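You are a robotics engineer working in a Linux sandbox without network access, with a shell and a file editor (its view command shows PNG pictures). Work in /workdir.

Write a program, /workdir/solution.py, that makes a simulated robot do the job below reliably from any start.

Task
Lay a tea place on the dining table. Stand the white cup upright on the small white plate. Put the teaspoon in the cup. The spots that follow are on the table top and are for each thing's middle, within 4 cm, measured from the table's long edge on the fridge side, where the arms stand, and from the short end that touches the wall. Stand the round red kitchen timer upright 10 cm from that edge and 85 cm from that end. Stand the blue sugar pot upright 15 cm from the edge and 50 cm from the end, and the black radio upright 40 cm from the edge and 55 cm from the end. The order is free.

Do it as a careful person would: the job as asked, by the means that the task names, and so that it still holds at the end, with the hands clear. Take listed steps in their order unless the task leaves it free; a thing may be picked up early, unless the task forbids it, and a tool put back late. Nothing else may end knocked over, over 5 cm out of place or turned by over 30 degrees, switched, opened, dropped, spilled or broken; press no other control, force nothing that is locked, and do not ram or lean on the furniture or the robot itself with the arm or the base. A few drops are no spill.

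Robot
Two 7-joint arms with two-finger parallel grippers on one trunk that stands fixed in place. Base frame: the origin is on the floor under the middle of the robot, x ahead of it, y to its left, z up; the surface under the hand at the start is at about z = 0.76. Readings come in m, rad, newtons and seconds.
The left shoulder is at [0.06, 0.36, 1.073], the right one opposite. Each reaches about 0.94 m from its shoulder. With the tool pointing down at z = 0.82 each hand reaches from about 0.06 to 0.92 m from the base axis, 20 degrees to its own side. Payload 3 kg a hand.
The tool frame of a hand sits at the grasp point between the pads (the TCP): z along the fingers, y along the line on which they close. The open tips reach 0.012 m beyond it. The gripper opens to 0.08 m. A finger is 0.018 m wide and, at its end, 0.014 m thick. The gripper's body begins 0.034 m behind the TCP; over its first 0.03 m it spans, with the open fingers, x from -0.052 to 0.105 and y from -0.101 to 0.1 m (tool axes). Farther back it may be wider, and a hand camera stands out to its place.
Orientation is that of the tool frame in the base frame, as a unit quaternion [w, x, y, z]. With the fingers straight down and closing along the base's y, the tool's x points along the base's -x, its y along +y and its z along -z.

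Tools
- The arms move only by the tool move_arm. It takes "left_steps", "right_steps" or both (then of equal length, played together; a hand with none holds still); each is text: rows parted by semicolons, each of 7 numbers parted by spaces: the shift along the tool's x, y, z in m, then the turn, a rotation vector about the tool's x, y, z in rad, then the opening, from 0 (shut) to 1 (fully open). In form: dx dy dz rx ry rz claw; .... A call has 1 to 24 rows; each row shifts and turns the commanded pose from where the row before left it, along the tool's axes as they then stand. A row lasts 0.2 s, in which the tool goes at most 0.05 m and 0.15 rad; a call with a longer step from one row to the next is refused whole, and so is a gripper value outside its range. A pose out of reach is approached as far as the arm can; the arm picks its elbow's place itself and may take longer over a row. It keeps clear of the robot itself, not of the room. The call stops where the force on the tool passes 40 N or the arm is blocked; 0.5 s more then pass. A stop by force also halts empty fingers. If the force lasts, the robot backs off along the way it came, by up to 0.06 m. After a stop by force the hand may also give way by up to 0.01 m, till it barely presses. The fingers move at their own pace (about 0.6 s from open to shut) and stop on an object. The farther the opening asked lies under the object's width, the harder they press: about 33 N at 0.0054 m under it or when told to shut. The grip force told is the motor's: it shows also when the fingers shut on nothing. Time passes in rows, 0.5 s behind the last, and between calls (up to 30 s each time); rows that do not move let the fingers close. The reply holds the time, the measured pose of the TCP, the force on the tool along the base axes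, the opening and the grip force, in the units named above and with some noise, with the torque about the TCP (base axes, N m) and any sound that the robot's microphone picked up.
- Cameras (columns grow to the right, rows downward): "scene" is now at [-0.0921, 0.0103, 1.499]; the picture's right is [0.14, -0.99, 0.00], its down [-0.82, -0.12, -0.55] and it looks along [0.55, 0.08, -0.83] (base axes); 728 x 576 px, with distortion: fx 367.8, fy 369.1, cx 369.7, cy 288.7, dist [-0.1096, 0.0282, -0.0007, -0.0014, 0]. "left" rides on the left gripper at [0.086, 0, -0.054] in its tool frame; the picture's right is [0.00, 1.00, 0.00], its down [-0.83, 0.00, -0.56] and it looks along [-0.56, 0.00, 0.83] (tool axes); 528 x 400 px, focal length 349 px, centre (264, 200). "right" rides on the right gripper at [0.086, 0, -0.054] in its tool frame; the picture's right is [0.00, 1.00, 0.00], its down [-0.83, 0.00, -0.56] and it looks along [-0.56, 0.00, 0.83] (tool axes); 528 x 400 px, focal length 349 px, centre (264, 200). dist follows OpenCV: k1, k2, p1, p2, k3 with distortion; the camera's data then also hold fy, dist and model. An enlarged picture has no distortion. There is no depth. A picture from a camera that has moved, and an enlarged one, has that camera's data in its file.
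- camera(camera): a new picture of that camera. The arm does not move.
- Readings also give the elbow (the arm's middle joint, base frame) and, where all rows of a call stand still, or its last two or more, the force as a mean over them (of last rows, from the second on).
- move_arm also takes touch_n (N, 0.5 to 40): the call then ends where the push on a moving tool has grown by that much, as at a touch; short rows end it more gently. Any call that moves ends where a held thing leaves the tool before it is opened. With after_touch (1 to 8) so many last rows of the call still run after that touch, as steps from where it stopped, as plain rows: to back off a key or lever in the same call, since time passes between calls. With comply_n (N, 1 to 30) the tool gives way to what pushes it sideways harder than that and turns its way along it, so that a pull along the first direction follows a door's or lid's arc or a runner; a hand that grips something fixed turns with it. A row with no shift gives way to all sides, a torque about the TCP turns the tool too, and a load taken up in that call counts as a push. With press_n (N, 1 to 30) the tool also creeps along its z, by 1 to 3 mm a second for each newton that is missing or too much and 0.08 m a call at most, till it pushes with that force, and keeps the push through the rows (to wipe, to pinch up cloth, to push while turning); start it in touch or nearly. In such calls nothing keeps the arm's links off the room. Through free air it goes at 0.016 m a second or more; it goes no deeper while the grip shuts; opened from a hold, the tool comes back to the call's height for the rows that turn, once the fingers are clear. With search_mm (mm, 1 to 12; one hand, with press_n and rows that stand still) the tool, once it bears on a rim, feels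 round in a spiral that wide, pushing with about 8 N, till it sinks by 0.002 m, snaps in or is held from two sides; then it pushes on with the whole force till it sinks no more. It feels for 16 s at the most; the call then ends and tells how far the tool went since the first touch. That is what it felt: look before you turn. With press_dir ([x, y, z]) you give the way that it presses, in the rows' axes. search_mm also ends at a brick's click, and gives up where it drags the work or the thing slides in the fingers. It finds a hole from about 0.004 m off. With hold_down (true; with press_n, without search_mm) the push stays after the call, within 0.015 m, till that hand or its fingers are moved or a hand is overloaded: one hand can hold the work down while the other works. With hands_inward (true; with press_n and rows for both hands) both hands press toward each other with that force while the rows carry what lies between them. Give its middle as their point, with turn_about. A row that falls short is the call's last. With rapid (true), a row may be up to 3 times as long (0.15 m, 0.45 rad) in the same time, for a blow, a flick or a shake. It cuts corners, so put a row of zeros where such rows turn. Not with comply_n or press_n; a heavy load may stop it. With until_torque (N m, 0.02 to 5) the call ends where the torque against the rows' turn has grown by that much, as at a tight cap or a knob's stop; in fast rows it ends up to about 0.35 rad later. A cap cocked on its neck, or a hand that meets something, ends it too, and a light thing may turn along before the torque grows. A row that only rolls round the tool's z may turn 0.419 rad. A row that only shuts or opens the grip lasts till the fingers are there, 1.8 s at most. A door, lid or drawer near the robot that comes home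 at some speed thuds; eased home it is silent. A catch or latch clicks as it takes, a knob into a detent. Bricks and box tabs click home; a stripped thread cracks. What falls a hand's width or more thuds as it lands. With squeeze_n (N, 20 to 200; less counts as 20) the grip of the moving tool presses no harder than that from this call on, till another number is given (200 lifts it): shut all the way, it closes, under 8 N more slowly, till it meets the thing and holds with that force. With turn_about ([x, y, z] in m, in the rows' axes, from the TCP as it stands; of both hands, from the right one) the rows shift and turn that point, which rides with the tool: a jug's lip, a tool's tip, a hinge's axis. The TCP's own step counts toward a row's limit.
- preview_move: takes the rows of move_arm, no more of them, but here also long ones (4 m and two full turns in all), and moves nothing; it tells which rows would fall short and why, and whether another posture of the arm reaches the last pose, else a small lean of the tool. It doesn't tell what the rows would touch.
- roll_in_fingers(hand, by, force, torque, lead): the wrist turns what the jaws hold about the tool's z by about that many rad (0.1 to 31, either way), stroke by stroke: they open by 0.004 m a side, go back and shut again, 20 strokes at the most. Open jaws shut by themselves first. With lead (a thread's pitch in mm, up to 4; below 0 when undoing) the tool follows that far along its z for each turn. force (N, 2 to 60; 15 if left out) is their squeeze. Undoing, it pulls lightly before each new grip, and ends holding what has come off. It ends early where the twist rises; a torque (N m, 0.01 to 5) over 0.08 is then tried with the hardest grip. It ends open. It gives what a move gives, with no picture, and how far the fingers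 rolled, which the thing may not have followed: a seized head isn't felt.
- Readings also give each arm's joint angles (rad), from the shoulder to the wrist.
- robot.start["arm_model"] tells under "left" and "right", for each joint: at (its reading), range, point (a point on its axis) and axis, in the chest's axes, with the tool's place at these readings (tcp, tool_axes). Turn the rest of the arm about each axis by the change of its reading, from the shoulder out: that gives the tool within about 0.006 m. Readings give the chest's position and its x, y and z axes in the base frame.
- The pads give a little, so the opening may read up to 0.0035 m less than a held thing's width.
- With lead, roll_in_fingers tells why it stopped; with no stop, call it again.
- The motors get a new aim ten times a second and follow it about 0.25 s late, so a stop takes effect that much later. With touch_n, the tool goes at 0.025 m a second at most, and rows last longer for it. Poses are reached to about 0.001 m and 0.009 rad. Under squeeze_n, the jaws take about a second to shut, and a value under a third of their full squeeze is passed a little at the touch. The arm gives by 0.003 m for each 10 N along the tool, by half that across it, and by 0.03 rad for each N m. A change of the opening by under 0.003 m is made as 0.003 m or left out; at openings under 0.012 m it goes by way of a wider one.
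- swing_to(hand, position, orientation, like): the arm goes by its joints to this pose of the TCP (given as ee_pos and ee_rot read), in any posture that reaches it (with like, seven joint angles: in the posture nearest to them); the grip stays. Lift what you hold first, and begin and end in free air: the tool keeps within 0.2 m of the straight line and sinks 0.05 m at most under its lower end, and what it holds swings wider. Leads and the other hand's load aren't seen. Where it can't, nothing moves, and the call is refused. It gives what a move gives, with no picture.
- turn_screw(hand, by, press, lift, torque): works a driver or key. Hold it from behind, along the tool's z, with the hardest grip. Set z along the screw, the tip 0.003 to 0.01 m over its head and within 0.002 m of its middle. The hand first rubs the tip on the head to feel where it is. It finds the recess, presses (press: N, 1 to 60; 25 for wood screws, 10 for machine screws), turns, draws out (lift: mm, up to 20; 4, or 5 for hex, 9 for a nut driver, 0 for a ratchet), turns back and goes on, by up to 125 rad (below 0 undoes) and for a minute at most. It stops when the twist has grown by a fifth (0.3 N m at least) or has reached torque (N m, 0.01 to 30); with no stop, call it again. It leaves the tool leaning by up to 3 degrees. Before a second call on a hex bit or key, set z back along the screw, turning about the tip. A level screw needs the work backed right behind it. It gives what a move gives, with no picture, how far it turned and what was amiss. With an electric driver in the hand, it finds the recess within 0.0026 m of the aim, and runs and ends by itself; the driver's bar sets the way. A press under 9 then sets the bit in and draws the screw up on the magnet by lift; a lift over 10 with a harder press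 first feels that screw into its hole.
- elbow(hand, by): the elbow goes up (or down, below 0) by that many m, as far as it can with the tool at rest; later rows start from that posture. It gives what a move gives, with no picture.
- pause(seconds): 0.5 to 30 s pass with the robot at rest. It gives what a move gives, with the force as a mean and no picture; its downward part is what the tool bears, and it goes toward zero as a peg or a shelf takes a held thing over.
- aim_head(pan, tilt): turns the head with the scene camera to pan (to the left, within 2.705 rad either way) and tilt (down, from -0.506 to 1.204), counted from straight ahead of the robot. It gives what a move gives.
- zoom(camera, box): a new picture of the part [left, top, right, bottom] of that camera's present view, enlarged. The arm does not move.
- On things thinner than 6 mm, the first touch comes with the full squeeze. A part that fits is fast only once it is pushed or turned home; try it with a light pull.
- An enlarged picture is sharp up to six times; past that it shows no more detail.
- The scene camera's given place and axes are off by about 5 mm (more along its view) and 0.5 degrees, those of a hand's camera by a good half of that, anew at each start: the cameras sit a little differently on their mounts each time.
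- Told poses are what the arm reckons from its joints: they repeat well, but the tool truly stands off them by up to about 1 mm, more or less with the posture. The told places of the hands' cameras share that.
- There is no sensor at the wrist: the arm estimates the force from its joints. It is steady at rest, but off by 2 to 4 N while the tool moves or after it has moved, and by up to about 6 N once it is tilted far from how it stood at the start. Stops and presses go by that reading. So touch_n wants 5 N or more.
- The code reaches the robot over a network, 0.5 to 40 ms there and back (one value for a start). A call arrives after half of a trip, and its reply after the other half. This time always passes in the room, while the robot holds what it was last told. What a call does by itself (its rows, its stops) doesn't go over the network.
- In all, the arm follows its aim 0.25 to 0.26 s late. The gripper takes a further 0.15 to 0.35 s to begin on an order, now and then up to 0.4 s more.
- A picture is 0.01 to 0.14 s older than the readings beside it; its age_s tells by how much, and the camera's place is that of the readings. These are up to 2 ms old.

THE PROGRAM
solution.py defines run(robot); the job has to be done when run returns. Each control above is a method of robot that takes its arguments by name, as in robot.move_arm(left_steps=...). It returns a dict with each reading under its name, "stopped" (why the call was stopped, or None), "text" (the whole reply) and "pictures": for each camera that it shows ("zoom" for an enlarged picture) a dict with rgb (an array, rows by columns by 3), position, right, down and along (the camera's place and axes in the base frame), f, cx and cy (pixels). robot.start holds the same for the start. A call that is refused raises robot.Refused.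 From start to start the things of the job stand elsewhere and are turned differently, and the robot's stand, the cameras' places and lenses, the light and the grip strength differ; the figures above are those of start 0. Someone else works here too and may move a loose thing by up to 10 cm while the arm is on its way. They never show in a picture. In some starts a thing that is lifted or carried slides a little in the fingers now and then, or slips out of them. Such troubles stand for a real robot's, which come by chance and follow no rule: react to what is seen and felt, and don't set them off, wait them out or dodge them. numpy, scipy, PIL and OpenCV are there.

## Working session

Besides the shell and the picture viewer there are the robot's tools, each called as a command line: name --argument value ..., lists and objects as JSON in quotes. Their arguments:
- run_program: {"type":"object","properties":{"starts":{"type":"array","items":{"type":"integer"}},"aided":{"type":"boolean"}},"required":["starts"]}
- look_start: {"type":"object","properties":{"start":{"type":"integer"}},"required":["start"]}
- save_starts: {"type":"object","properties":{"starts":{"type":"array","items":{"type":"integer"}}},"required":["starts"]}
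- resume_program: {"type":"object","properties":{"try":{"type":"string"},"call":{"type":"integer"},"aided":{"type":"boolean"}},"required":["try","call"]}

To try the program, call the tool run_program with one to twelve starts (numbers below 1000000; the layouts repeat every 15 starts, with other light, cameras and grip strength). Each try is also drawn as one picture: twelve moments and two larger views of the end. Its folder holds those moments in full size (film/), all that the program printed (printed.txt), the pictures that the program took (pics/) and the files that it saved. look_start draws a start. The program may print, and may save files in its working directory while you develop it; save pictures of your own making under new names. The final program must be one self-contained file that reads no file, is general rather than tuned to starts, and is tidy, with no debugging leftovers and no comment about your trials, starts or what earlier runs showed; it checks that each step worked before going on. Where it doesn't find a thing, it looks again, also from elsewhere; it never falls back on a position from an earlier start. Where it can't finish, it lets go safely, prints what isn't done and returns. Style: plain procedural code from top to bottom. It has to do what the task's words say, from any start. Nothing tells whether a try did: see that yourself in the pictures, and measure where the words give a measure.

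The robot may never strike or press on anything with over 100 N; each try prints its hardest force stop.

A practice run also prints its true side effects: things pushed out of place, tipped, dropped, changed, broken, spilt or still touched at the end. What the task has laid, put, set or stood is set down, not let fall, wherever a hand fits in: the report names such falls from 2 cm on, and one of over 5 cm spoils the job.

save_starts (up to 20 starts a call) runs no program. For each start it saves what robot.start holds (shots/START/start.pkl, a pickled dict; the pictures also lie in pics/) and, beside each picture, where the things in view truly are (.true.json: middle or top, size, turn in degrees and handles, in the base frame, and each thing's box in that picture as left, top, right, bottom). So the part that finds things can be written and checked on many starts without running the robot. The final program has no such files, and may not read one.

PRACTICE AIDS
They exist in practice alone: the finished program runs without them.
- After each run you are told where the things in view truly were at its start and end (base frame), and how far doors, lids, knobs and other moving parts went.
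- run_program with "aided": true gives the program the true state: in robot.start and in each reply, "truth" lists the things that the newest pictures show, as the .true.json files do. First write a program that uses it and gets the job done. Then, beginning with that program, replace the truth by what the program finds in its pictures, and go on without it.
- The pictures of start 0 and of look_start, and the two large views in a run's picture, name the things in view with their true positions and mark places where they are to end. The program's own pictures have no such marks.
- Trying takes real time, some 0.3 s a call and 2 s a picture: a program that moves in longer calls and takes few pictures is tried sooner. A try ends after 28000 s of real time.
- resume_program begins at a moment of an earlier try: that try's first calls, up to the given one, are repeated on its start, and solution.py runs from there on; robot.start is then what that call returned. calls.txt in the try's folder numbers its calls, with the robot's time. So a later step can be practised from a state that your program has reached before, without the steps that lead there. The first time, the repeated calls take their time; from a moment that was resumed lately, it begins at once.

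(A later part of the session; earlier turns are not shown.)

```bash
cd /workdir; ls; wc -l src/*.py; cat src/a_head.py src/b_plan.py
```

```text
dev
pics
runs
shots
solution.py
src
start0
summ.py
  238 src/a_head.py
  281 src/b_plan.py
   84 src/c_move.py
  114 src/d_view.py
   20 src/dev_log.py
  101 src/dev_truth.py
  129 src/e_model.py
  174 src/f_find.py
   90 src/g_look.py
  162 src/h_job.py
 1393 total
"""Lay a tea place: cup on the plate, spoon in the cup, timer, pot and radio on their spots.

Lengths are in metres, angles in radians, places in the robot's base frame.
A thing's place is (x, y, z of its foot, yaw). A tool pose is (x, y, z, yaw, roll, pitch):
with all angles zero the fingers point down and the hand camera is on the robot's side.
"""
import itertools

import cv2
import numpy as np
from scipy.optimize import least_squares
from scipy.spatial import ConvexHull
from scipy.spatial.transform import Rotation

TABLE_Z = 0.76
TABLE_SIZE = (0.75, 1.8)
UP = np.array([0.0, 0.0, 1.0])
SIDE = {"left": 1, "right": -1}
CAMERAS = ("scene", "left", "right")
PARK = {"left": (0.42, 0.38, 1.26, 0, 0, 0), "right": (0.40, -0.50, 1.26, 0, 0, 0)}
PARK_JOINTS = {"left": [-0.05, -0.6, 0, 2.16, 0, 1.58, -0.05], "right": [-0.39, -0.6, 0, 2.14, 0, 1.58, -0.39]}
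CLEAR_Z = 1.16

# Poses of the left hand (the right one mirrors them) from which its camera looks down on the table.
SCANS = [(0.50, 0.28, 1.16, 0, 0, 0.5), (0.62, 0.20, 1.13, -1.4, 0, 0.15), (0.64, 0.22, 1.13, 1.2, 0, 0.25)]
WIDER_SCANS = [(0.52, 0.05, 1.10, -0.5, 0, 0.4), (0.72, 0.12, 1.08, -1.6, 0, 0.3), (0.74, 0.34, 1.12, 0, 0, 0),
               (0.58, 0.42, 1.16, 1.4, 0, 0.3)]

# The things from large to small, the jobs in order of preference, and the spots as (from the long edge, from the wall end).
THINGS = ("file", "radio", "plate", "pot", "cup", "timer", "spoon")
JOBS = ("timer", "pot", "radio", "cup", "spoon")
SPOTS = {"timer": (0.10, 0.85), "pot": (0.15, 0.50), "radio": (0.40, 0.55)}

# Each thing as upright rounded blocks: (shift along x, half length, half width, rounding, height).
BLOCKS = {
    "cup": [(0, 0, 0, 0.032, 0.070), (0.048, 0.016, 0, 0.007, 0.066)],
    "plate": [(0, 0, 0, 0.075, 0.024)],
    "spoon": [(-0.020, 0.045, 0, 0.006, 0.005), (0.048, 0.008, 0, 0.0145, 0.007)],
    "timer": [(0, 0, 0, 0.031, 0.062)],
    "pot": [(0, 0, 0, 0.068, 0.085)],
    "radio": [(0, 0.115, 0.028, 0.015, 0.160), (0, 0.093, 0, 0.006, 0.192), (0, 0.105, 0.050, 0.010, 0.070)],
    "file": [(0, 0.110, 0.040, 0, 0.310)],
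    "stirrer": [(0.028, 0.028, 0, 0.028, 0.130)],
    "wall": [(0, 1.5, 0.05, 0, 1.5)],
}
RADIUS = {"cup": 0.06, "plate": 0.075, "spoon": 0.07, "timer": 0.031, "pot": 0.068, "radio": 0.13}
FINE_STEPS = (0.0025, 0.0012, 0.0006)
GOOD_FIT = {"file": 0.34, "radio": 0.24, "pot": 0.24, "plate": 0.22, "cup": 0.27, "timer": 0.28, "spoon": 0.33,
            "handle": 0.15, "stirrer": 0.2}
FAIR = 0.7
TURN_ARM = {"spoon": 0.06, "radio": 0.11, "file": 0.11, "long edge": 0.6}
PLATE_FLOOR = 0.005
CUP_FLOOR = 0.007
SPOON_TIP = np.array([0.0705, 0, 0.004])
SPOON_LEAN = 0.40
HOVER = 0.09
LIFT = 0.025
NO_PLAN = {"cost": 10.0}
MOST_MOVES = 24

# Finger gap on the way to a thing, and the range that the gap reads once it is held.
EMPTY_GAP = 0.0008
OPEN_GAP = {"cup": 0.08, "timer": 0.08, "pot": 0.04, "radio": 0.04, "spoon": 0.03}
NEAR = {"cup": 0.045, "timer": 0.05, "pot": 0.042, "radio": 0.035, "spoon": 0.025}
HELD_GAP = {"cup": (0.056, 0.068), "timer": (0.054, 0.066), "pot": (0.0008, 0.012),
            "radio": (0.005, 0.018), "spoon": (0.002, 0.015)}


# ---------------------------------------------------------------- geometry

def wrap(angle):
    return (angle + np.pi) % (2 * np.pi) - np.pi


def unit(vectors):
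    return vectors / np.maximum(np.linalg.norm(vectors, axis=-1, keepdims=True), 1e-9)


def apart(first, second):
    return np.linalg.norm(np.subtract(first[:2], second[:2]))


def heading(angle):
    return np.stack([np.cos(angle), np.sin(angle), 0 * angle], -1)


def turned(points, angle):
    """Points turned about the vertical."""
    points = np.asarray(points, float)
    return (points[..., :1] * heading(angle) + points[..., 1:2] * heading(angle + np.pi / 2)
            + points[..., 2:3] * UP)


def tool_axes(poses):
    """The tool's x, y and z as the columns of a matrix."""
    yaw, roll, pitch = (np.asarray(poses, float)[..., k, None] for k in (3, 4, 5))
    ahead, left = heading(yaw[..., 0]), heading(yaw[..., 0] + np.pi / 2)
    jaws, up = np.cos(roll) * left + np.sin(roll) * UP, np.cos(roll) * UP - np.sin(roll) * left
    return np.stack([np.sin(pitch) * up - np.cos(pitch) * ahead, jaws, -np.sin(pitch) * ahead - np.cos(pitch) * up], -1)


def shifted(poses, shift):
    poses = np.array(poses, float)
    poses[..., :3] += shift
    return poses


def backed_off(poses, distance):
    """Tool poses drawn back along the fingers."""
    return shifted(poses, -distance * tool_axes(poses)[..., 2])


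def with_tool(poses, points):
    """Points given in the tool frame, for each of the poses."""
    return poses[..., None, :3] + points @ np.swapaxes(tool_axes(poses), -1, -2)


def same_pose(first, second):
    return np.linalg.norm(first[:3] - second[:3]) < 0.008 and np.abs(first[3:] - second[3:]).max() < 0.08


def between(start, end, step, turn):
    """Poses from start (left out) to end, at most step and turn apart."""
    change = end - start
    count = max(np.linalg.norm(change[:3]) / step, np.abs(change[3:]).sum() / turn, 1)
    return np.linspace(start, end, int(np.ceil(count)) + 1)[1:]


def outside(a, b):
    """Signed distance from the corner a <= 0, b <= 0."""
    return np.sqrt(np.maximum(a, 0) ** 2 + np.maximum(b, 0) ** 2) + np.minimum(np.maximum(a, b), 0)


def distance_to(things, points):
    """Distance of each point from the nearest of the things."""
    xs, ys, zs = np.moveaxis(points, -1, 0).astype(np.float32, order="C")
    nearest = np.ones_like(xs)
    for name, place in things.items():
        x, y, z, cos, sin = np.float32([*place[:3], np.cos(place[3]), np.sin(place[3])])
        along, across = (xs - x) * cos + (ys - y) * sin, np.abs((ys - y) * cos - (xs - x) * sin)
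        for shift, length, width, rounding, height in BLOCKS[name]:
            side = outside(np.abs(along - shift) - length, across - width) - rounding
            nearest = np.minimum(nearest, outside(side, zs - z - height))
    return nearest


def footprint(name):
    """Points that cover a thing's underside, in its own frame."""
    points = []
    for shift, length, width, rounding, _ in BLOCKS[name]:
        xs = np.linspace(-length, length, int(length / 0.012) + 1 + (length > 0))
        core = [(shift + x, y, 0) for x in xs for y in {-width, width}]
        points += core
        for x, y, _ in core:
            count = 20 if not length else 8 if abs(x - shift) == length else 2
            points += list((x, y, 0) + rounding * heading(np.pi / 2 + np.arange(count) * 2 * np.pi / count))
    return np.array(points, float)


def without(things, *names):
    return {name: place for name, place in things.items() if name not in names}


def on_table(table, from_edge, from_end):
    """The point of the table top at these distances from its near edge and its wall end."""
    return table[:3] + turned(np.stack([from_edge, -np.asarray(from_end), 0 * np.asarray(from_end)], -1), table[3])


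def table_measures(table, points):
    """The distances of points from the table's near edge and its wall end."""
    return turned(points[..., :3] - table[:3], -table[3])[..., :2] * (1, -1)


# ---------------------------------------------------------------- the robot's own shape

def hand_balls(gap):
    """The hand as balls (x, y, z, radius) in the tool frame; the first four are the fingers."""
    balls = [(0, side * (gap / 2 + out), z, radius) for side in (-1, 1)
             for out, z, radius in ((0.007, 0.002, 0.011), (0.013, -0.020, 0.014))]
    for y in np.linspace(-0.094, 0.094, 11):
        balls += [(x, y, -0.040, 0.007) for x in (-0.016, 0.016)] + [(0, 0.8 * y, -0.080, 0.030)]
    balls += [(-0.044, y, z, 0.010) for y in (-0.015, 0.015) for z in (-0.046, -0.075)]
    balls += [(0.090, 0, -0.062, 0.022), (0.055, 0, -0.085, 0.012), (0, 0, -0.125, 0.050),
              (0.050, 0.030, -0.140, 0.035), (0.050, -0.030, -0.140, 0.035), (0, 0, -0.200, 0.058)]
    return np.array(balls)


def shoulder_of(hand):
    return np.array([0.06, 0.36 * SIDE[hand], 1.073])


def arm_shape(hand, poses):
    """For tool poses, with the elbow up: balls along the arm, and how awkward each pose is."""
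    axes = tool_axes(poses)
    fingers = axes[..., 2]
    shoulder = shoulder_of(hand)
    flange = poses[..., :3] - 0.207 * fingers
    azimuth = np.arctan2(flange[..., 1] - shoulder[1], flange[..., 0] - shoulder[0])
    sideways = heading(azimuth + np.pi / 2)
    outward = unit(np.cross(fingers, sideways))
    wrist = flange - 0.088 * outward
    span = np.linalg.norm(wrist - shoulder, axis=-1, keepdims=True)
    line = (wrist - shoulder) / span
    part = np.clip((span ** 2 + 0.327 ** 2 - 0.393 ** 2) / (2 * span), -0.327, 0.327)
    elbow = shoulder + part * line + np.sqrt(0.327 ** 2 - part ** 2) * unit(np.cross(line, sideways))
    centres = [wrist + share * (elbow - wrist) for share in (0, 0.15, 0.3, 0.5, 0.75, 1)]
    centres += [wrist + share * (elbow - wrist) - 0.075 * SIDE[hand] * sideways for share in (0, 0.2)]

    bend = np.arcsin(np.clip((unit(wrist - elbow) * outward).sum(-1), -1, 1)) - 0.2
    lean = np.abs((fingers * sideways).sum(-1)) / (np.abs(bend) + 0.25)
    twist = SIDE[hand] * (poses[..., 3] - azimuth)
    span = span[..., 0]
    possible = (span > 0.235) & (span < 0.708) & (bend > -0.42) & (twist > -3.5) & (twist < 1.93)
    strain = (lean + 2 * np.maximum(-bend, 0) + 12 * np.maximum(span - 0.67, 0)
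              + 0.08 * np.abs(twist) + 1.5 * np.maximum(np.abs(twist + 0.79) - 2.3, 0))
    return np.stack(centres, -2), np.where(possible, strain, np.inf)


def in_twist_range(hand, poses):
    """The same poses with the whole turns of yaw that the last joint can make."""
    poses = np.array(poses, float)
    middle = np.arctan2(poses[..., 1] - 0.36 * SIDE[hand], poses[..., 0] - 0.06) - 0.79 * SIDE[hand]
    poses[..., 3] = middle + wrap(poses[..., 3] - middle)
    return poses


def clearance(hand, poses, gap, things, load=None):
    """For each tool pose: the least room around hand, arm and load, and the arm's strain."""
    balls = hand_balls(gap)
    centres = with_tool(poses, balls[:, :3])
    arm, strain = arm_shape(hand, poses)
    room = np.minimum((distance_to(things, centres) - balls[:, 3]).min(-1),
                      (distance_to(things, arm) - 0.065).min(-1))
    room = np.minimum(room, 2 * (centres[..., 4:, 2] - balls[4:, 3] - TABLE_Z).min(-1))
    if load is not None:
        room = np.minimum(room, distance_to(things, with_tool(poses, load)).min(-1))
    return room, strain


# ---------------------------------------------------------------- planning

def grips(name):
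    """Ways to hold a thing: tool poses in its own frame, and the cost of each."""
    options = []
    circle = np.arange(24) * np.pi / 12
    if name == "cup":
        options = [((0, 0, 0.048 + 0.03 * abs(pitch), yaw, 0, pitch), 1.5 * abs(pitch) + abs(np.sin(yaw)) * 0.3)
                   for yaw in circle if abs(np.cos(yaw)) > 0.6 for pitch in (0, -0.3, 0.3)]
    elif name == "timer":
        options = [((0, 0, 0.032 + 0.028 * abs(pitch), yaw, 0, pitch), 3 * abs(pitch))
                   for yaw in circle for pitch in (0, -0.25, 0.25, -0.5)]
    elif name == "pot":
        options = [((*(0.065 * heading(yaw + side * np.pi / 2))[:2], 0.064 + 0.03 * abs(pitch), yaw, 0, pitch),
                    2 * abs(pitch)) for yaw in circle for side in (-1, 1) for pitch in (0, -0.25, 0.25)]
    elif name == "radio":
        options = [((0, 0, 0.186 + 0.004 * abs(roll), yaw, roll, pitch), 1.2 * abs(roll) + 2 * abs(pitch))
                   for yaw in (0, np.pi) for roll in np.arange(-3, 4) * 0.15 for pitch in np.arange(-3, 4) * 0.15]
    elif name == "spoon":
        for yaw, pitch in [(np.pi, 0.6), (np.pi, 0.5), (np.pi, 0.35), (np.pi, 0.2), (0, -0.2), (0, 0)]:
            height = 0.012 * np.cos(pitch) + 0.009 * abs(np.sin(pitch))
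            options += [((x, 0, height, yaw, 0, pitch), 0.6 - abs(pitch) + 10 * abs(x + 0.04))
                        for x in (-0.03, -0.04, -0.055)]
    poses, costs = np.array([pose for pose, _ in options]), np.array([cost for _, cost in options])
    balls = hand_balls(OPEN_GAP[name])[4:]
    room = (distance_to({name: (0, 0, 0, 0)}, with_tool(poses, balls[:, :3])) - balls[:, 3]).min(-1)
    return poses[room > 0.002], costs[room > 0.002]


def holding(place, grip):
    """The tool pose that holds a thing at this place with this grip."""
    pose = np.broadcast_to(grip, np.broadcast_shapes(place.shape[:-1], grip.shape[:-1]) + (6,)).copy()
    pose[..., :3] = place[..., :3] + turned(grip[..., :3], place[..., 3])
    pose[..., 3] += place[..., 3]
    return pose


def in_hand(grip, points):
    """Points of a thing's own frame in the frame of the tool that holds it."""
    return (points - grip[:3]) @ tool_axes(grip)


def held_place(pose, grip):
    """The place of a thing that the tool holds with this grip; the fifth value is how far it tips."""
    foot = with_tool(pose, in_hand(grip, np.zeros((1, 3))))[0]
    return np.r_[foot, pose[3] - grip[3], np.cos(grip[3]) * (pose[5] - grip[5])]


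def tipped_into_cup(place, grip, lean):
    """The tool pose that stands the spoon's tip on the cup's floor, the handle leaning along the place's yaw."""
    pose = np.zeros(grip.shape)
    pose[..., 3] = place[..., 3] + grip[..., 3] + np.pi
    pose[..., 5] = grip[..., 5] + np.cos(grip[..., 3]) * (np.pi / 2 - lean)
    to_tip = np.einsum("...ij,...kj,...k->...i", tool_axes(pose), tool_axes(grip), SPOON_TIP - grip[..., :3])
    return shifted(pose, place[..., :3] + CUP_FLOOR * UP - 0.009 * heading(place[..., 3]) - to_tip)


def letting_go(name, place, grip, in_cup):
    return tipped_into_cup(place, grip, SPOON_LEAN) if in_cup else holding(place, grip)


def cost_of(plan):
    return plan["cost"]


def crowding(room):
    return np.where(room > 0.006, 1500 * np.maximum(0.04 - room, 0) ** 2, np.inf)


def endings(hand, things, name, targets, picks, grips_, costs):
    """The best ways to finish these grips at one of the targets (None: in the cup), as plans."""
    in_cup = targets is None
    others = without(things, name)
    options = np.array([(*target[:3], things[name][3] + turn, target[3]) for turn in np.arange(24) * np.pi / 12
                        for target in targets or [(*things["cup"][:3], 0)]])
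    places, place_costs = options[:, :4], options[:, 4]
    around = without(others, "plate") if not in_cup and places[0, 2] > TABLE_Z else others
    if not in_cup:
        underside = places[:, None, :3] + turned(footprint(name), places[:, None, 3])
        place_costs = place_costs + crowding(distance_to(around, underside).min(-1))
    which, where = np.nonzero(np.isfinite(costs[:, None] + place_costs))
    if not len(which):
        return []
    puts = in_twist_range(hand, letting_go(name, places[where], grips_[which], in_cup))
    totals = (costs[which] + place_costs[where] + 0.15 * np.abs(puts[:, 3] - picks[which, 3])
              + np.maximum(arm_shape(hand, puts)[1], arm_shape(hand, shifted(puts, 0.06 * UP))[1]))
    order = np.argsort(totals)[:np.isfinite(totals).sum()]
    found = []
    for batch in np.split(order, np.arange(200, len(order), 200)):
        if not len(batch) or len(found) >= 8 and totals[batch[0]] > found[0]["cost"]:
            break
        room = np.minimum(*(clearance(hand, backed_off(puts[batch], back), OPEN_GAP[name], around)[0]
                            for back in (0, 0.05)))
        found += [{"name": name, "hand": hand, "in cup": in_cup, "cost": cost, "grip": grips_[which[k]],
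                   "pick": picks[which[k]], "put": puts[k], "place": places[where[k]]}
                  for k, cost in zip(batch, totals[batch] + crowding(room)) if np.isfinite(cost)]
        found = sorted(found, key=cost_of)[:8]
    return found


def plans(things, name, targets):
    """Ways to bring a thing to one of the targets, the best first."""
    all_grips, grip_costs = grips(name)
    found = []
    for hand in SIDE:
        picks = in_twist_range(hand, holding(things[name], all_grips))
        rooms, strains = zip(*(clearance(hand, backed_off(picks, back), OPEN_GAP[name], without(things, name))
                               for back in (0, HOVER)))
        costs = grip_costs + crowding(np.minimum(*rooms)) + np.maximum(*strains)
        found += endings(hand, things, name, targets, picks, all_grips, costs)
    return sorted(found, key=cost_of)


def clear_ways(world, hand, ways, gap, things, load):
    """Those of the ways (first, middle and last pose) that keep their distance; coarse samples are tried first."""
    ends = ways[:, ::2]
    end_room = np.minimum(clearance(hand, ends, gap, things, load)[0], 0.018)
    alive = np.nonzero((end_room > 0.002).all(-1))[0]
    for count in (1, 2, 4, 8, 16):
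        shares = ((np.arange(count) + 0.5) / count * 2 - 1)[:, None]
        first, via, last = (ways[alive, None, k] for k in range(3))
        poses = via + np.abs(shares) * (np.where(shares < 0, first, last) - via)
        room, strain = clearance(hand, poses, gap, things, load)
        gone = np.linalg.norm(poses[:, :, None, :3] - ends[alive, None, :, :3], axis=-1)
        good = np.isfinite(strain) & (room >= np.minimum((end_room[alive, None] + 0.15 * gone).min(-1), 0.02) - 0.002)
        if load is not None:
            points = with_tool(poses, load)
            inward = table_measures(world["table"], points.mean(-2))[..., 0]
            least = table_measures(world["table"], with_tool(ends[0], load).mean(-2))[..., 0].min()
            good &= (points[..., 2].min(-1) > TABLE_Z + 0.012) & (inward > min(0.07, least - 0.005))
        alive = alive[good.all(-1)]
        if not len(alive):
            break
    return ways[alive]


def route(world, hand, start, end, gap, things, load=None, least_rise=0.0, most_rise=0.35):
    """Waypoints from start to end: up, across (round what is in the way) and down, as low as is clear."""
    asides = np.array([(dx, dy, 0) for dx, dy in itertools.product(np.arange(-4, 5) * 0.06, repeat=2)])
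    for rise in [rise for rise in (0, 0.02, 0.045, 0.075, 0.11, 0.15, 0.2, 0.27, 0.35) if rise <= most_rise]:
        first, last = shifted(start, least_rise * UP), shifted(end, least_rise * UP)
        floor = min(first[2], last[2]) + rise
        first[2], last[2] = max(first[2], floor), max(last[2], floor)
        vias = shifted(np.tile((first + last) / 2, (len(asides), 1)), asides)
        lengths = np.linalg.norm((vias - first)[:, :3], axis=1) + np.linalg.norm((vias - last)[:, :3], axis=1)
        order = np.argsort(lengths + 0.2 * np.linalg.norm(asides, axis=1))
        order = order[lengths[order] < lengths.min() + 0.3]
        for batch in np.split(order, (1, 12)):
            ways = np.stack(np.broadcast_arrays(first, vias[batch], last), 1)
            for way in clear_ways(world, hand, ways, gap, things, load):
                return [first, last, end] if batch[0] == order[0] else [*way, end]
    return None


def carry_way(world, things, plan, start, most_rise=0.35):
    """Waypoints that lift the held thing and bring it above where it is let go."""
    name, hand = plan["name"], plan["hand"]
    others, load = without(things, name), in_hand(plan["grip"], footprint(name))
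    if plan["in cup"]:
        over = shifted(plan["put"], 0.09 * UP)
        return route(world, hand, shifted(start, LIFT * UP), over, 0.01, others, load, 0, most_rise)
    way = route(world, hand, start, plan["put"], OPEN_GAP[name], others, load, LIFT, most_rise)
    return way and way[:-1]


def best_plan(world, things, name, targets):
    """The cheapest plan with clear ways to the thing and on to its place; a high carry counts against it."""
    best = NO_PLAN
    for plan in plans(things, name, targets):
        if plan["cost"] > best["cost"] - 0.1:
            break
        if any(plan["hand"] == hand and same_pose(plan["pick"], pick) for hand, pick in world["failed"]):
            continue
        plan["carry"] = carry_way(world, things, plan, plan["pick"], (best["cost"] - plan["cost"] - 0.1) / 15)
        plan["approach"] = plan["carry"] and route(world, plan["hand"], np.array(PARK[plan["hand"]], float),
                                                   backed_off(plan["pick"], HOVER), OPEN_GAP[name], things)
        if plan["approach"]:
            plan["cost"] += 15 * (plan["carry"][0][2] - plan["pick"][2] - LIFT)
            best = plan
    return best


def goal_targets(world, things, name):
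    """Where a thing is to end, as (x, y, z, cost); None for the spoon, which goes into the cup."""
    if name == "spoon":
        return None
    if name == "cup":
        return [(*things["plate"][:2], TABLE_Z + PLATE_FLOOR, 0)]
    spot = on_table(world["table"], *SPOTS[name])
    return [(*spot, 0)] + [(*(spot + 0.02 * heading(k * np.pi / 3)), 1.0) for k in range(6)]


def is_done(world, things, name):
    if name == "spoon":
        return "stirrer" in things
    if name not in things or name in world["unseen"] or name == "cup" and "plate" not in things:
        return False
    return apart(things[name], goal_targets(world, things, name)[0]) < (0.015 if name == "cup" else 0.03)


def open_jobs(world, things):
    return tuple(name for name in JOBS if not is_done(world, things, name))


def free_targets(world, things, name):
    """Spots to set a thing down at for a while, as (x, y, z, cost): roomy, on its way and off the others' spots."""
    grid = np.meshgrid(np.arange(0.12, 0.56, 0.05), np.arange(0.25, 1.25, 0.05))
    spots = on_table(world["table"], grid[0].ravel(), grid[1].ravel())
    here = things[name][:3]
    goal = on_table(world["table"], *SPOTS[name]) if name in SPOTS else things.get("plate", here)[:3]
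    room = distance_to(without(things, name), spots) - min(RADIUS[name], 0.06)
    costs = 3 * (np.linalg.norm(spots - here, axis=1) + np.linalg.norm(spots - goal, axis=1) - np.linalg.norm(goal - here))
    for other in without(SPOTS, name):
        apart = np.linalg.norm(spots - on_table(world["table"], *SPOTS[other]), axis=1)
        costs += 1.5 * (apart < RADIUS[name] + RADIUS[other] + 0.03)
    chosen = []
    for index in np.argsort(costs + 8 * np.maximum(0.06 - room, 0)):
        if room[index] > 0.015 and all(np.linalg.norm(spots[index] - other[:3]) > 0.07 for other in chosen + [here]):
            chosen.append((*spots[index], costs[index]))
    return chosen[:24]


def after(things, plan):
    return {**without(things, plan["name"]), "stirrer" if plan["in cup"] else plan["name"]: plan["place"]}


def job_plan(world, things, name):
    """The best plan that does a job in one move."""
    needed = {"cup": ("cup", "plate")}.get(name, (name,))
    if any(thing not in things or thing in world["unseen"] for thing in needed):
        return NO_PLAN
    if name == "spoon" and not is_done(world, things, "cup"):
        return NO_PLAN
    return best_plan(world, things, name, goal_targets(world, things, name))


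def gain(order):
    return round(sum(NO_PLAN["cost"] - cost_of(plan) for plan in order), 1)


def best_order(world, things, known):
    """The plans for the open jobs in their cheapest order; jobs that no order allows are left out."""
    jobs = open_jobs(world, things)
    if jobs not in known:
        firsts = [plan for plan in (job_plan(world, things, name) for name in jobs) if plan is not NO_PLAN]
        known[jobs] = max([[plan] + best_order(world, after(things, plan), known) for plan in firsts] + [[]], key=gain)
    return known[jobs]


def helping_plans(world, things, name, limit):
    """Moves that make a job easier than the limit: of a thing in its way, or of the thing itself part way."""
    if name not in things or name in world["unseen"]:
        return []
    fixed = [name] + world["unseen"] + ["cup"] * (name == "spoon" or "stirrer" in things)
    movable = [other for other in JOBS if other in things and other not in fixed]
    groups = (group for size in (1, 2) for group in itertools.combinations(movable, size))
    blockers = next((group for group in groups if cost_of(job_plan(world, without(things, *group), name)) < limit - 1), ())
    found = []
    for mover in blockers + (name,):
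        rest = [other for other in blockers if mover not in (other, name)]
        for target in free_targets(world, things, mover):
            plan = best_plan(world, things, mover, [target])
            if 1 + cost_of(plan) < limit:
                total = 1 + cost_of(plan) + len(rest) + cost_of(job_plan(world, without(after(things, plan), *rest), name))
                found += [(total, plan)] * int(total < limit)
    return [plan for _, plan in sorted(found, key=lambda option: option[0])[:4]]


def next_plan(world, things):
    """The move to make now: the first of the best order, or one that helps a job which is hard in any order."""
    order = best_order(world, things, {})
    best, most = (order or [NO_PLAN])[0], gain(order)
    for name in open_jobs(world, things):
        cost = next((cost_of(plan) for plan in order if plan["name"] == name), NO_PLAN["cost"])
        if cost > 3 and (name != "spoon" or is_done(world, things, "cup")):
            for plan in helping_plans(world, things, name, cost):
                gained = gain(best_order(world, after(things, plan), {})) - cost_of(plan) - 1
                if gained > most or best is NO_PLAN:
                    best, most = plan, gained
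    return best
```

```bash
cd /workdir; cat src/c_move.py src/d_view.py src/e_model.py
```

```text
# ---------------------------------------------------------------- moving

def tool_pose(world, hand):
    w, x, y, z = world["reading"][hand + "_ee_rot"]
    yaw, roll, pitch = Rotation.from_quat([x, y, z, w]).as_euler("ZXY")
    return in_twist_range(hand, [*world["reading"][hand + "_ee_pos"], yaw, roll, wrap(pitch - np.pi)])


def finger_gap(world, hand):
    return world["reading"][hand + "_finger_gap"]


def rows_text(poses, gap):
    """The rows that lead from each pose to the next."""
    axes = tool_axes(poses)
    shifts = np.einsum("nji,nj->ni", axes[:-1], np.diff(poses[:, :3], axis=0))
    turns = Rotation.from_matrix(np.swapaxes(axes[:-1], 1, 2) @ axes[1:]).as_rotvec()
    return ";".join(" ".join(f"{value:.5f}" for value in (*shift, *turn, gap / 0.08))
                    for shift, turn in zip(shifts, turns))


def move(world, hand, waypoints, step=0.04, **options):
    """Goes through the waypoints; False if the arm was stopped or ended somewhere else."""
    poses = [tool_pose(world, hand)]
    for waypoint in waypoints:
        if np.abs(waypoint - poses[-1]).max() > 2e-4:
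            poses += [poses[-1]] * (len(poses) > 1) + list(between(poses[-1], waypoint, step, 0.13))
    for first in range(1, len(poses), 22):
        here, batch = tool_pose(world, hand), poses[first:first + 22]
        rows = rows_text(np.array([here, *between(here, batch[0], 0.048, 0.145), *batch[1:]]), world["gap"][hand])
        world["reading"] = world["robot"].move_arm(**{hand + "_steps": rows}, **options)
        miss = tool_pose(world, hand) - batch[-1]
        if world["reading"]["stopped"] or np.linalg.norm(miss[:3]) > 0.02 or np.abs(miss[3:]).sum() > 0.12:
            return False
    return True


def set_gap(world, hand, gap):
    world["gap"][hand] = gap
    world["reading"] = world["robot"].move_arm(**{hand + "_steps": f"0 0 0 0 0 0 {gap / 0.08:.4f}"})


def arm_can_follow(world, hand, waypoints):
    poses = [tool_pose(world, hand)]
    for waypoint in waypoints:
        poses += list(between(poses[-1], waypoint, 1.0, 1.0))
    reply = world["robot"].preview_move(**{hand + "_steps": rows_text(np.array(poses[:25]), 0.08)})
    return hand + " hand would fall short" not in reply


def raise_elbow(world, hand):
    """Brings the elbow back to the top, where the plans take it to be."""
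    top = arm_shape(hand, tool_pose(world, hand))[0][5]
    if np.linalg.norm(world["reading"][hand + "_elbow"] - top) > 0.05:
        world["reading"] = world["robot"].elbow(hand=hand, by=0.15)


def travel(world, things, hand, end):
    """Takes an empty hand to a pose by a clear way."""
    way = route(world, hand, tool_pose(world, hand), end, max(finger_gap(world, hand), world["gap"][hand]), things)
    return way is not None and move(world, hand, way)


def park(world, things, hand):
    """Takes a hand up and out of the scene camera's view, with the arm in its usual posture."""
    here, rest = tool_pose(world, hand), np.array(PARK[hand], float)
    if same_pose(here, rest):
        return True
    if here[2] < CLEAR_Z - 0.01:
        shoulder = shoulder_of(hand)[:2]
        reach = np.clip(apart(here, shoulder), 0.45, 0.65)
        above = np.array([*(shoulder + reach * unit(here[:2] - shoulder)), CLEAR_Z, here[3], 0, 0])
        if not travel(world, things, hand, above):
            move(world, hand, [shifted(tool_pose(world, hand), 0.04 * UP), above], touch_n=12)
        if tool_pose(world, hand)[2] < CLEAR_Z - 0.03:
            return False
    try:
        world["reading"] = world["robot"].swing_to(hand=hand, position=list(rest[:3]), orientation=[0, 0, 1, 0],
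                                                   like=PARK_JOINTS[hand])
    except world["robot"].Refused:
        travel(world, things, hand, rest)
    return same_pose(tool_pose(world, hand), rest)


# ---------------------------------------------------------------- pictures

def corrected(view, error):
    """The view with its camera shifted and turned, along its own axes, by the error of its mount."""
    return {**view, "position": view["position"] + error[:3] @ view["axes"],
            "axes": Rotation.from_rotvec(error[3:]).as_matrix() @ view["axes"]}


def as_view(world, camera, picture):
    """A picture with its camera's data, and the robot's parts that may hide things in it."""
    parts = []
    for hand in SIDE:
        pose, balls = tool_pose(world, hand), hand_balls(finger_gap(world, hand))
        parts.append(np.c_[with_tool(pose, balls[:, :3]), balls[:, 3]][:4 if hand == camera else None])
        if hand != camera:
            wrist, elbow = arm_shape(hand, pose)[0][0], world["reading"][hand + "_elbow"]
            arm = np.vstack([np.linspace(wrist, elbow, 7), np.linspace(elbow, shoulder_of(hand), 6)])
            parts.append(np.c_[arm, np.full(len(arm), 0.075)])
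    view = {"camera": camera, "rgb": np.asarray(picture["rgb"]), "position": np.array(picture["position"]),
            "axes": np.array([picture["right"], picture["down"], picture["along"]]), "f": picture["f"],
            "centre": np.array([picture["cx"], picture["cy"]]), "robot": np.vstack(parts), "cues": {}}
    return corrected(view, world["mount errors"][camera])


def project(view, points):
    """Pixels of points in the base frame; those behind the camera land far outside the picture."""
    local = (points - view["position"]) @ view["axes"].T
    return view["f"] * local[..., :2] / np.maximum(local[..., 2:], 1e-3) + view["centre"]


def table_points(view, pixels):
    """Where the rays through these pixels meet the table's plane."""
    rays = np.c_[(pixels - view["centre"]) / view["f"], np.ones(len(pixels))] @ view["axes"]
    return view["position"] + rays * (TABLE_Z - view["position"][2]) / rays[:, 2:]


def hand_view(world, hand):
    return as_view(world, hand, world["robot"].camera(camera=hand)["pictures"][hand])


def scene_view(world, middle, half_sizes):
    """The part of the scene camera's view that holds a box, enlarged."""
    size = np.array(world["scene"]["rgb"].shape[1::-1])
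    pixels = project(world["scene"], middle + grid_of(1, 1, 1, 1) * half_sizes)
    half = size * np.clip((np.ptp(pixels, axis=0) / size).max(), 1 / 6, 1) / 2
    middle = np.clip((pixels.min(0) + pixels.max(0)) / 2, half, size - half)
    box = [int(value) for value in (*(middle - half), *(middle + half))]
    return as_view(world, "scene", world["robot"].zoom(camera="scene", box=box)["pictures"]["zoom"])


def overview(world):
    """Two enlarged pictures that cover the table within the arms' reach."""
    return [scene_view(world, (0.68, y, TABLE_Z + 0.04), (0.38, 0.27, 0.04)) for y in (0.33, -0.25)]


def close_views(world, hand, place):
    """Pictures of a place by a hand's camera and by the scene camera."""
    return [hand_view(world, hand), scene_view(world, place[:3] + 0.05 * UP, (0.15, 0.15, 0.08))]


def table_texture(view, grid):
    """The picture laid onto a grid in the table's plane, without its slow changes of brightness."""
    pixels = project(view, grid).astype(np.float32)
    grey = np.log(cv2.GaussianBlur(view["rgb"].astype(np.float32), (0, 0), 0.7).min(-1) + 20)
    flat = cv2.remap(grey, pixels, None, cv2.INTER_LINEAR)
    seen = cv2.erode((flat > 2.99).astype(np.uint8), np.ones((37, 37), np.uint8), borderValue=0)
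    return flat - cv2.GaussianBlur(flat, (0, 0), 4), seen


def shared_spots(first, second):
    """Grid positions (column, row) of the same marks in two table textures."""
    half, reach = 16, 20
    overlap = cv2.copyMakeBorder((first[1] & second[1])[40:-40, 40:-40], 40, 40, 40, 40, cv2.BORDER_CONSTANT)
    corners = cv2.goodFeaturesToTrack(first[0], 120, 0.01, 16, mask=overlap, blockSize=9)
    pairs = []
    for x, y in [] if corners is None else corners[:, 0].astype(int):
        patch, area = (texture[y - size:y + size + 1, x - size:x + size + 1]
                       for texture, size in ((first[0], half), (second[0], half + reach)))
        likeness = cv2.matchTemplate(area, patch, cv2.TM_CCOEFF_NORMED)
        _, best, _, (u, v) = cv2.minMaxLoc(likeness)
        if best > 0.65 and 0 < u < 2 * reach and 0 < v < 2 * reach:
            fine = [(a - c) / (2 * (a - 2 * best + c) - 1e-9)
                    for a, _, c in (likeness[v, u - 1:u + 2], likeness[v - 1:v + 2, u])]
            pairs.append([(x, y), (x + u - reach + fine[0], y + v - reach + fine[1])])
    return np.reshape(pairs, (-1, 2, 2))


def mount_errors(views):
    """How each camera sits on its mount, from the table's pattern as the overlapping views show it."""
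    step, corner = 0.00125, np.array([0.2, -0.65, TABLE_Z])
    textures = [table_texture(view, corner + step * np.dstack([*np.meshgrid(np.arange(750), np.arange(1150)),
                                                               np.zeros((1150, 750))])) for view in views]
    matches = []
    for i, j in itertools.combinations(range(len(views)), 2):
        if views[j]["camera"] != "scene":
            spots = corner + step * np.pad(shared_spots(textures[i], textures[j]), ((0, 0), (0, 0), (0, 1)))
            matches.append([(views[k], project(views[k], spots[:, side])) for side, k in enumerate((i, j))])
    spreads = np.array([[0.005, 0.005, 0.008, 0.009, 0.009, 0.009]] + [[0.003, 0.003, 0.004, 0.005, 0.005, 0.005]] * 2)

    def errors(values):
        return dict(zip(CAMERAS, values.reshape(3, 6) * spreads))

    def misfits(values, scale):
        gaps = np.vstack([np.subtract(*(table_points(corrected(view, errors(values)[view["camera"]]), pixels)
                                        for view, pixels in pair))[:, :2] for pair in matches]) / scale
        sizes = np.linalg.norm(gaps, axis=1, keepdims=True) + 1e-9
        return np.r_[(gaps * np.sqrt(np.log1p(sizes ** 2)) / sizes).ravel(), values]

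    values = np.zeros(18)
    for scale in (0.006, 0.002, 0.0007):
        values = least_squares(misfits, values, args=(scale,), max_nfev=25).x
    return errors(values)


# ---------------------------------------------------------------- what things look like
# A model holds probes in the thing's own frame. An edge probe is a point, its stretch of the edge and the normals
# of the two faces that meet there: it shows where just one of them faces the camera. A colour probe is a point
# and the normal of its face.

def circle(radius, height, count=48):
    return radius * heading(np.arange(count + 1) * 2 * np.pi / count) + height * UP


def edge_probes(starts, ends, first_normals, second_normals):
    probes = []
    for start, end, first, second in zip(*np.broadcast_arrays(starts, ends, first_normals, second_normals)):
        count = int(np.linalg.norm(end - start) / 0.004) + 1
        probes += [(start + (k + 0.5) / count * (end - start), (end - start) / count, first, second) for k in range(count)]
    return np.array(probes)


def crease(points, normals=UP):
    """A line that shows from the side to which the normals point."""
    points = np.array(points, float)
    return edge_probes(points[:-1], points[1:], np.broadcast_to(normals, points.shape)[1:], np.zeros(3))


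def outline(points):
    """The outline of the convex body round these points."""
    hull = ConvexHull(points)
    face, corner = np.nonzero(hull.neighbors > np.arange(len(hull.simplices))[:, None])
    starts, ends = (hull.points[hull.simplices[face, (corner + k) % 3]] for k in (1, 2))
    first, second = hull.equations[face, :3], hull.equations[hull.neighbors[face, corner], :3]
    bent = (first * second).sum(-1) < 0.9999
    return edge_probes(starts[bent], ends[bent], first[bent], second[bent])


def round_outline(*profile):
    return outline(np.vstack([circle(radius, height)[1:] for radius, height in profile]))


def rounded_box(middle, half_sizes, radius):
    ball = np.vstack([circle(np.cos(rise), np.sin(rise), 16)[1:] for rise in np.linspace(-1.5, 1.5, 9)])
    return outline(middle + np.sign(ball + 1e-9) * (np.array(half_sizes) - radius) + radius * ball)


def tube(profile, radius, y=0):
    """The outline of a rod that is bent through these points (x, z)."""
    points, probes = np.insert(np.array(profile, float), 1, y, axis=1), []
    for start, end in zip(points[:-1], points[1:]):
        normals = circle(1, 0, 12)[:, :2] @ [unit(np.cross(end - start, (0, 1, 0))), (0, 1, 0)]
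        out = radius * unit(normals[:-1] + normals[1:])
        probes.append(edge_probes(start + out, end + out, normals[:-1], normals[1:]))
    return np.vstack(probes)


def patch(points, normals=UP):
    return np.stack(np.broadcast_arrays(np.array(points, float), normals), 1)


def box_patches(middle, half_sizes, inset):
    """Colour probes on the four sides of a box."""
    grid = np.array([point for point in itertools.product((-1, -0.5, 0, 0.5, 1), repeat=3)
                     if (abs(point[0]) == 1) != (abs(point[1]) == 1) and abs(point[2]) < 1])
    normals = np.trunc(grid)
    return patch(middle + grid * (np.array(half_sizes) - inset) + inset * normals, normals)


def marble_border(start, end, inward):
    """A line along which the table's marble meets its wooden rim."""
    line, inward = np.linspace(start, end, 60), np.array(inward)
    return {"edge": [crease([start, end])], "wood": [patch(line - 0.005 * inward)], "dark": [patch(line + 0.008 * inward)]}


def make_models():
    out = circle(1, 0, 16)
    shaft = [(0.026, 0.0035, 0.004), (-0.0705, 0.006, 0.003), (-0.0705, -0.006, 0.003), (0.026, -0.0035, 0.004)]
    bowl = circle(1, 0, 24) * (0.0225, 0.0145, 0) + (0.048, 0, 0.0065)
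    loop = [(0.0395 + 0.027 * np.sin(angle), 0.0395 + 0.022 * np.cos(angle)) for angle in np.linspace(-0.1, 3.24, 10)]
    bar = [(0.072, 0.1865), (0.0825, 0.182), (0.0885, 0.1725), (0.0885, 0.155)]
    grille = [(x, -0.045, z) for x, z in ((-0.111, 0.029), (0.02, 0.029), (0.02, 0.14), (-0.111, 0.14), (-0.111, 0.029))]
    case = (0, 0, 0.083), (0.129, 0.043, 0.072)
    leaning = [(x, side * width, z + thickness) for x, width, z in ((0.012, 0.004, 0.053), (0.058, 0.006, 0.117))
               for side in (-1, 1) for thickness in (-0.001, 0.003)]
    models = {
        "cup": {"edge": [round_outline((0.0265, 0), (0.031, 0.0045), (0.033, 0.0705)), crease(circle(0.029, 0.0705))],
                "white": [patch(circle(0.031, 0.0705, 24))]},
        "handle": {"edge": [tube(loop, 0.0055)], "white": [patch(np.insert(loop, 1, 0, axis=1))]},
        "plate": {"edge": [crease(circle(radius, 0.02)) for radius in (0.075, 0.0705, 0.066)],
                  "white": [patch(circle(0.055, 0.016, 24))], "green": [patch(circle(0.068, 0.02, 32))]},
        "timer": {"edge": [round_outline((0.031, 0.0045), (0.031, 0.0525), (0.027, 0.0595), (0.0205, 0.0615))]
                  + [crease(circle(0.031, height), circle(1, 0)) for height in (0.036, 0.051)],
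                  "red": [patch(circle(0.008, 0.062, 6)), patch(circle(0.022, 0.061, 12))]},
        "pot": {"edge": [round_outline((0.063, 0), (0.066, 0.0075), (0.068, 0.0855)), crease(circle(0.0625, 0.0855))],
                "blue": [patch(circle(0.065, 0.0855, 24)), patch(circle(0.067, 0.05, 16), out)]},
        "radio": {"edge": [rounded_box(*case, 0.018)], "dark": [box_patches(*case, 0.01)],
                  "edge of fittings": [tube([(-x, z) for x, z in bar[::-1]] + bar, 0.005), crease(grille, (0, -1, 0)),
                                       tube([(-0.1045, 0.159), (0.0765, 0.159)], 0.0025, 0.0305)]},
        "spoon": {"edge": [crease(shaft), crease(shaft, -UP)], "edge of bowl": [crease(bowl), crease(bowl, -UP)]},
        "stirrer": {"edge": [outline(leaning)]},
        "file": {"edge": [rounded_box((0, 0, 0.155), (0.11, 0.04, 0.155), 0.006)],
                 "red": [box_patches((0, 0, 0.08), (0.11, 0.04, 0.08), 0)]},
        "long edge": marble_border((0.019, -0.05, 0), (0.019, -1.2, 0), (1, 0, 0)),
        "wall end": marble_border((0.04, -0.013, 0), (0.70, -0.013, 0), (0, -1, 0)),
    }
    return {name: {cue: np.vstack(parts) for cue, parts in model.items()} for name, model in models.items()}


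MODELS = make_models()


def own_axes(place):
    """A thing's axes as rows; a fifth value of its place tips its x downward."""
    tip = place[4] if len(place) > 4 else 0
    return turned([(np.cos(tip), 0, -np.sin(tip)), (0, 1, 0), (np.sin(tip), 0, np.cos(tip))], place[3])


def showing(view, name, place, cue, things):
    """The probes of a thing that face the camera and that no other thing hides, in the base frame."""
    probes, axes = MODELS[name][cue], own_axes(place)
    sight = (view["position"] - place[:3]) @ axes.T - probes[:, 0]
    facing = np.einsum("nki,ni->nk", probes[:, -2:], sight) > 0
    chosen = np.nonzero(facing[:, 0] != facing[:, 1] if "edge" in cue else facing[:, 1])[0]
    if "edge" in cue:
        along = np.cumsum(np.linalg.norm(np.cross(probes[chosen, 1], unit(sight[chosen])), axis=1))
        spacing = max(0.003, along.max(initial=0) / 120)
        chosen = chosen[np.diff(along // spacing, prepend=0) > 0]
    points, stretches = place[:3] + probes[chosen, 0] @ axes, probes[chosen, 1] @ axes
    rays = points[:, None] + np.linspace(0.01, 0.45, 32)[:, None] * (view["position"] - points)[:, None]
    free = (distance_to(things, rays) > 0.005).all(-1)
    return points[free], stretches[free]
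```

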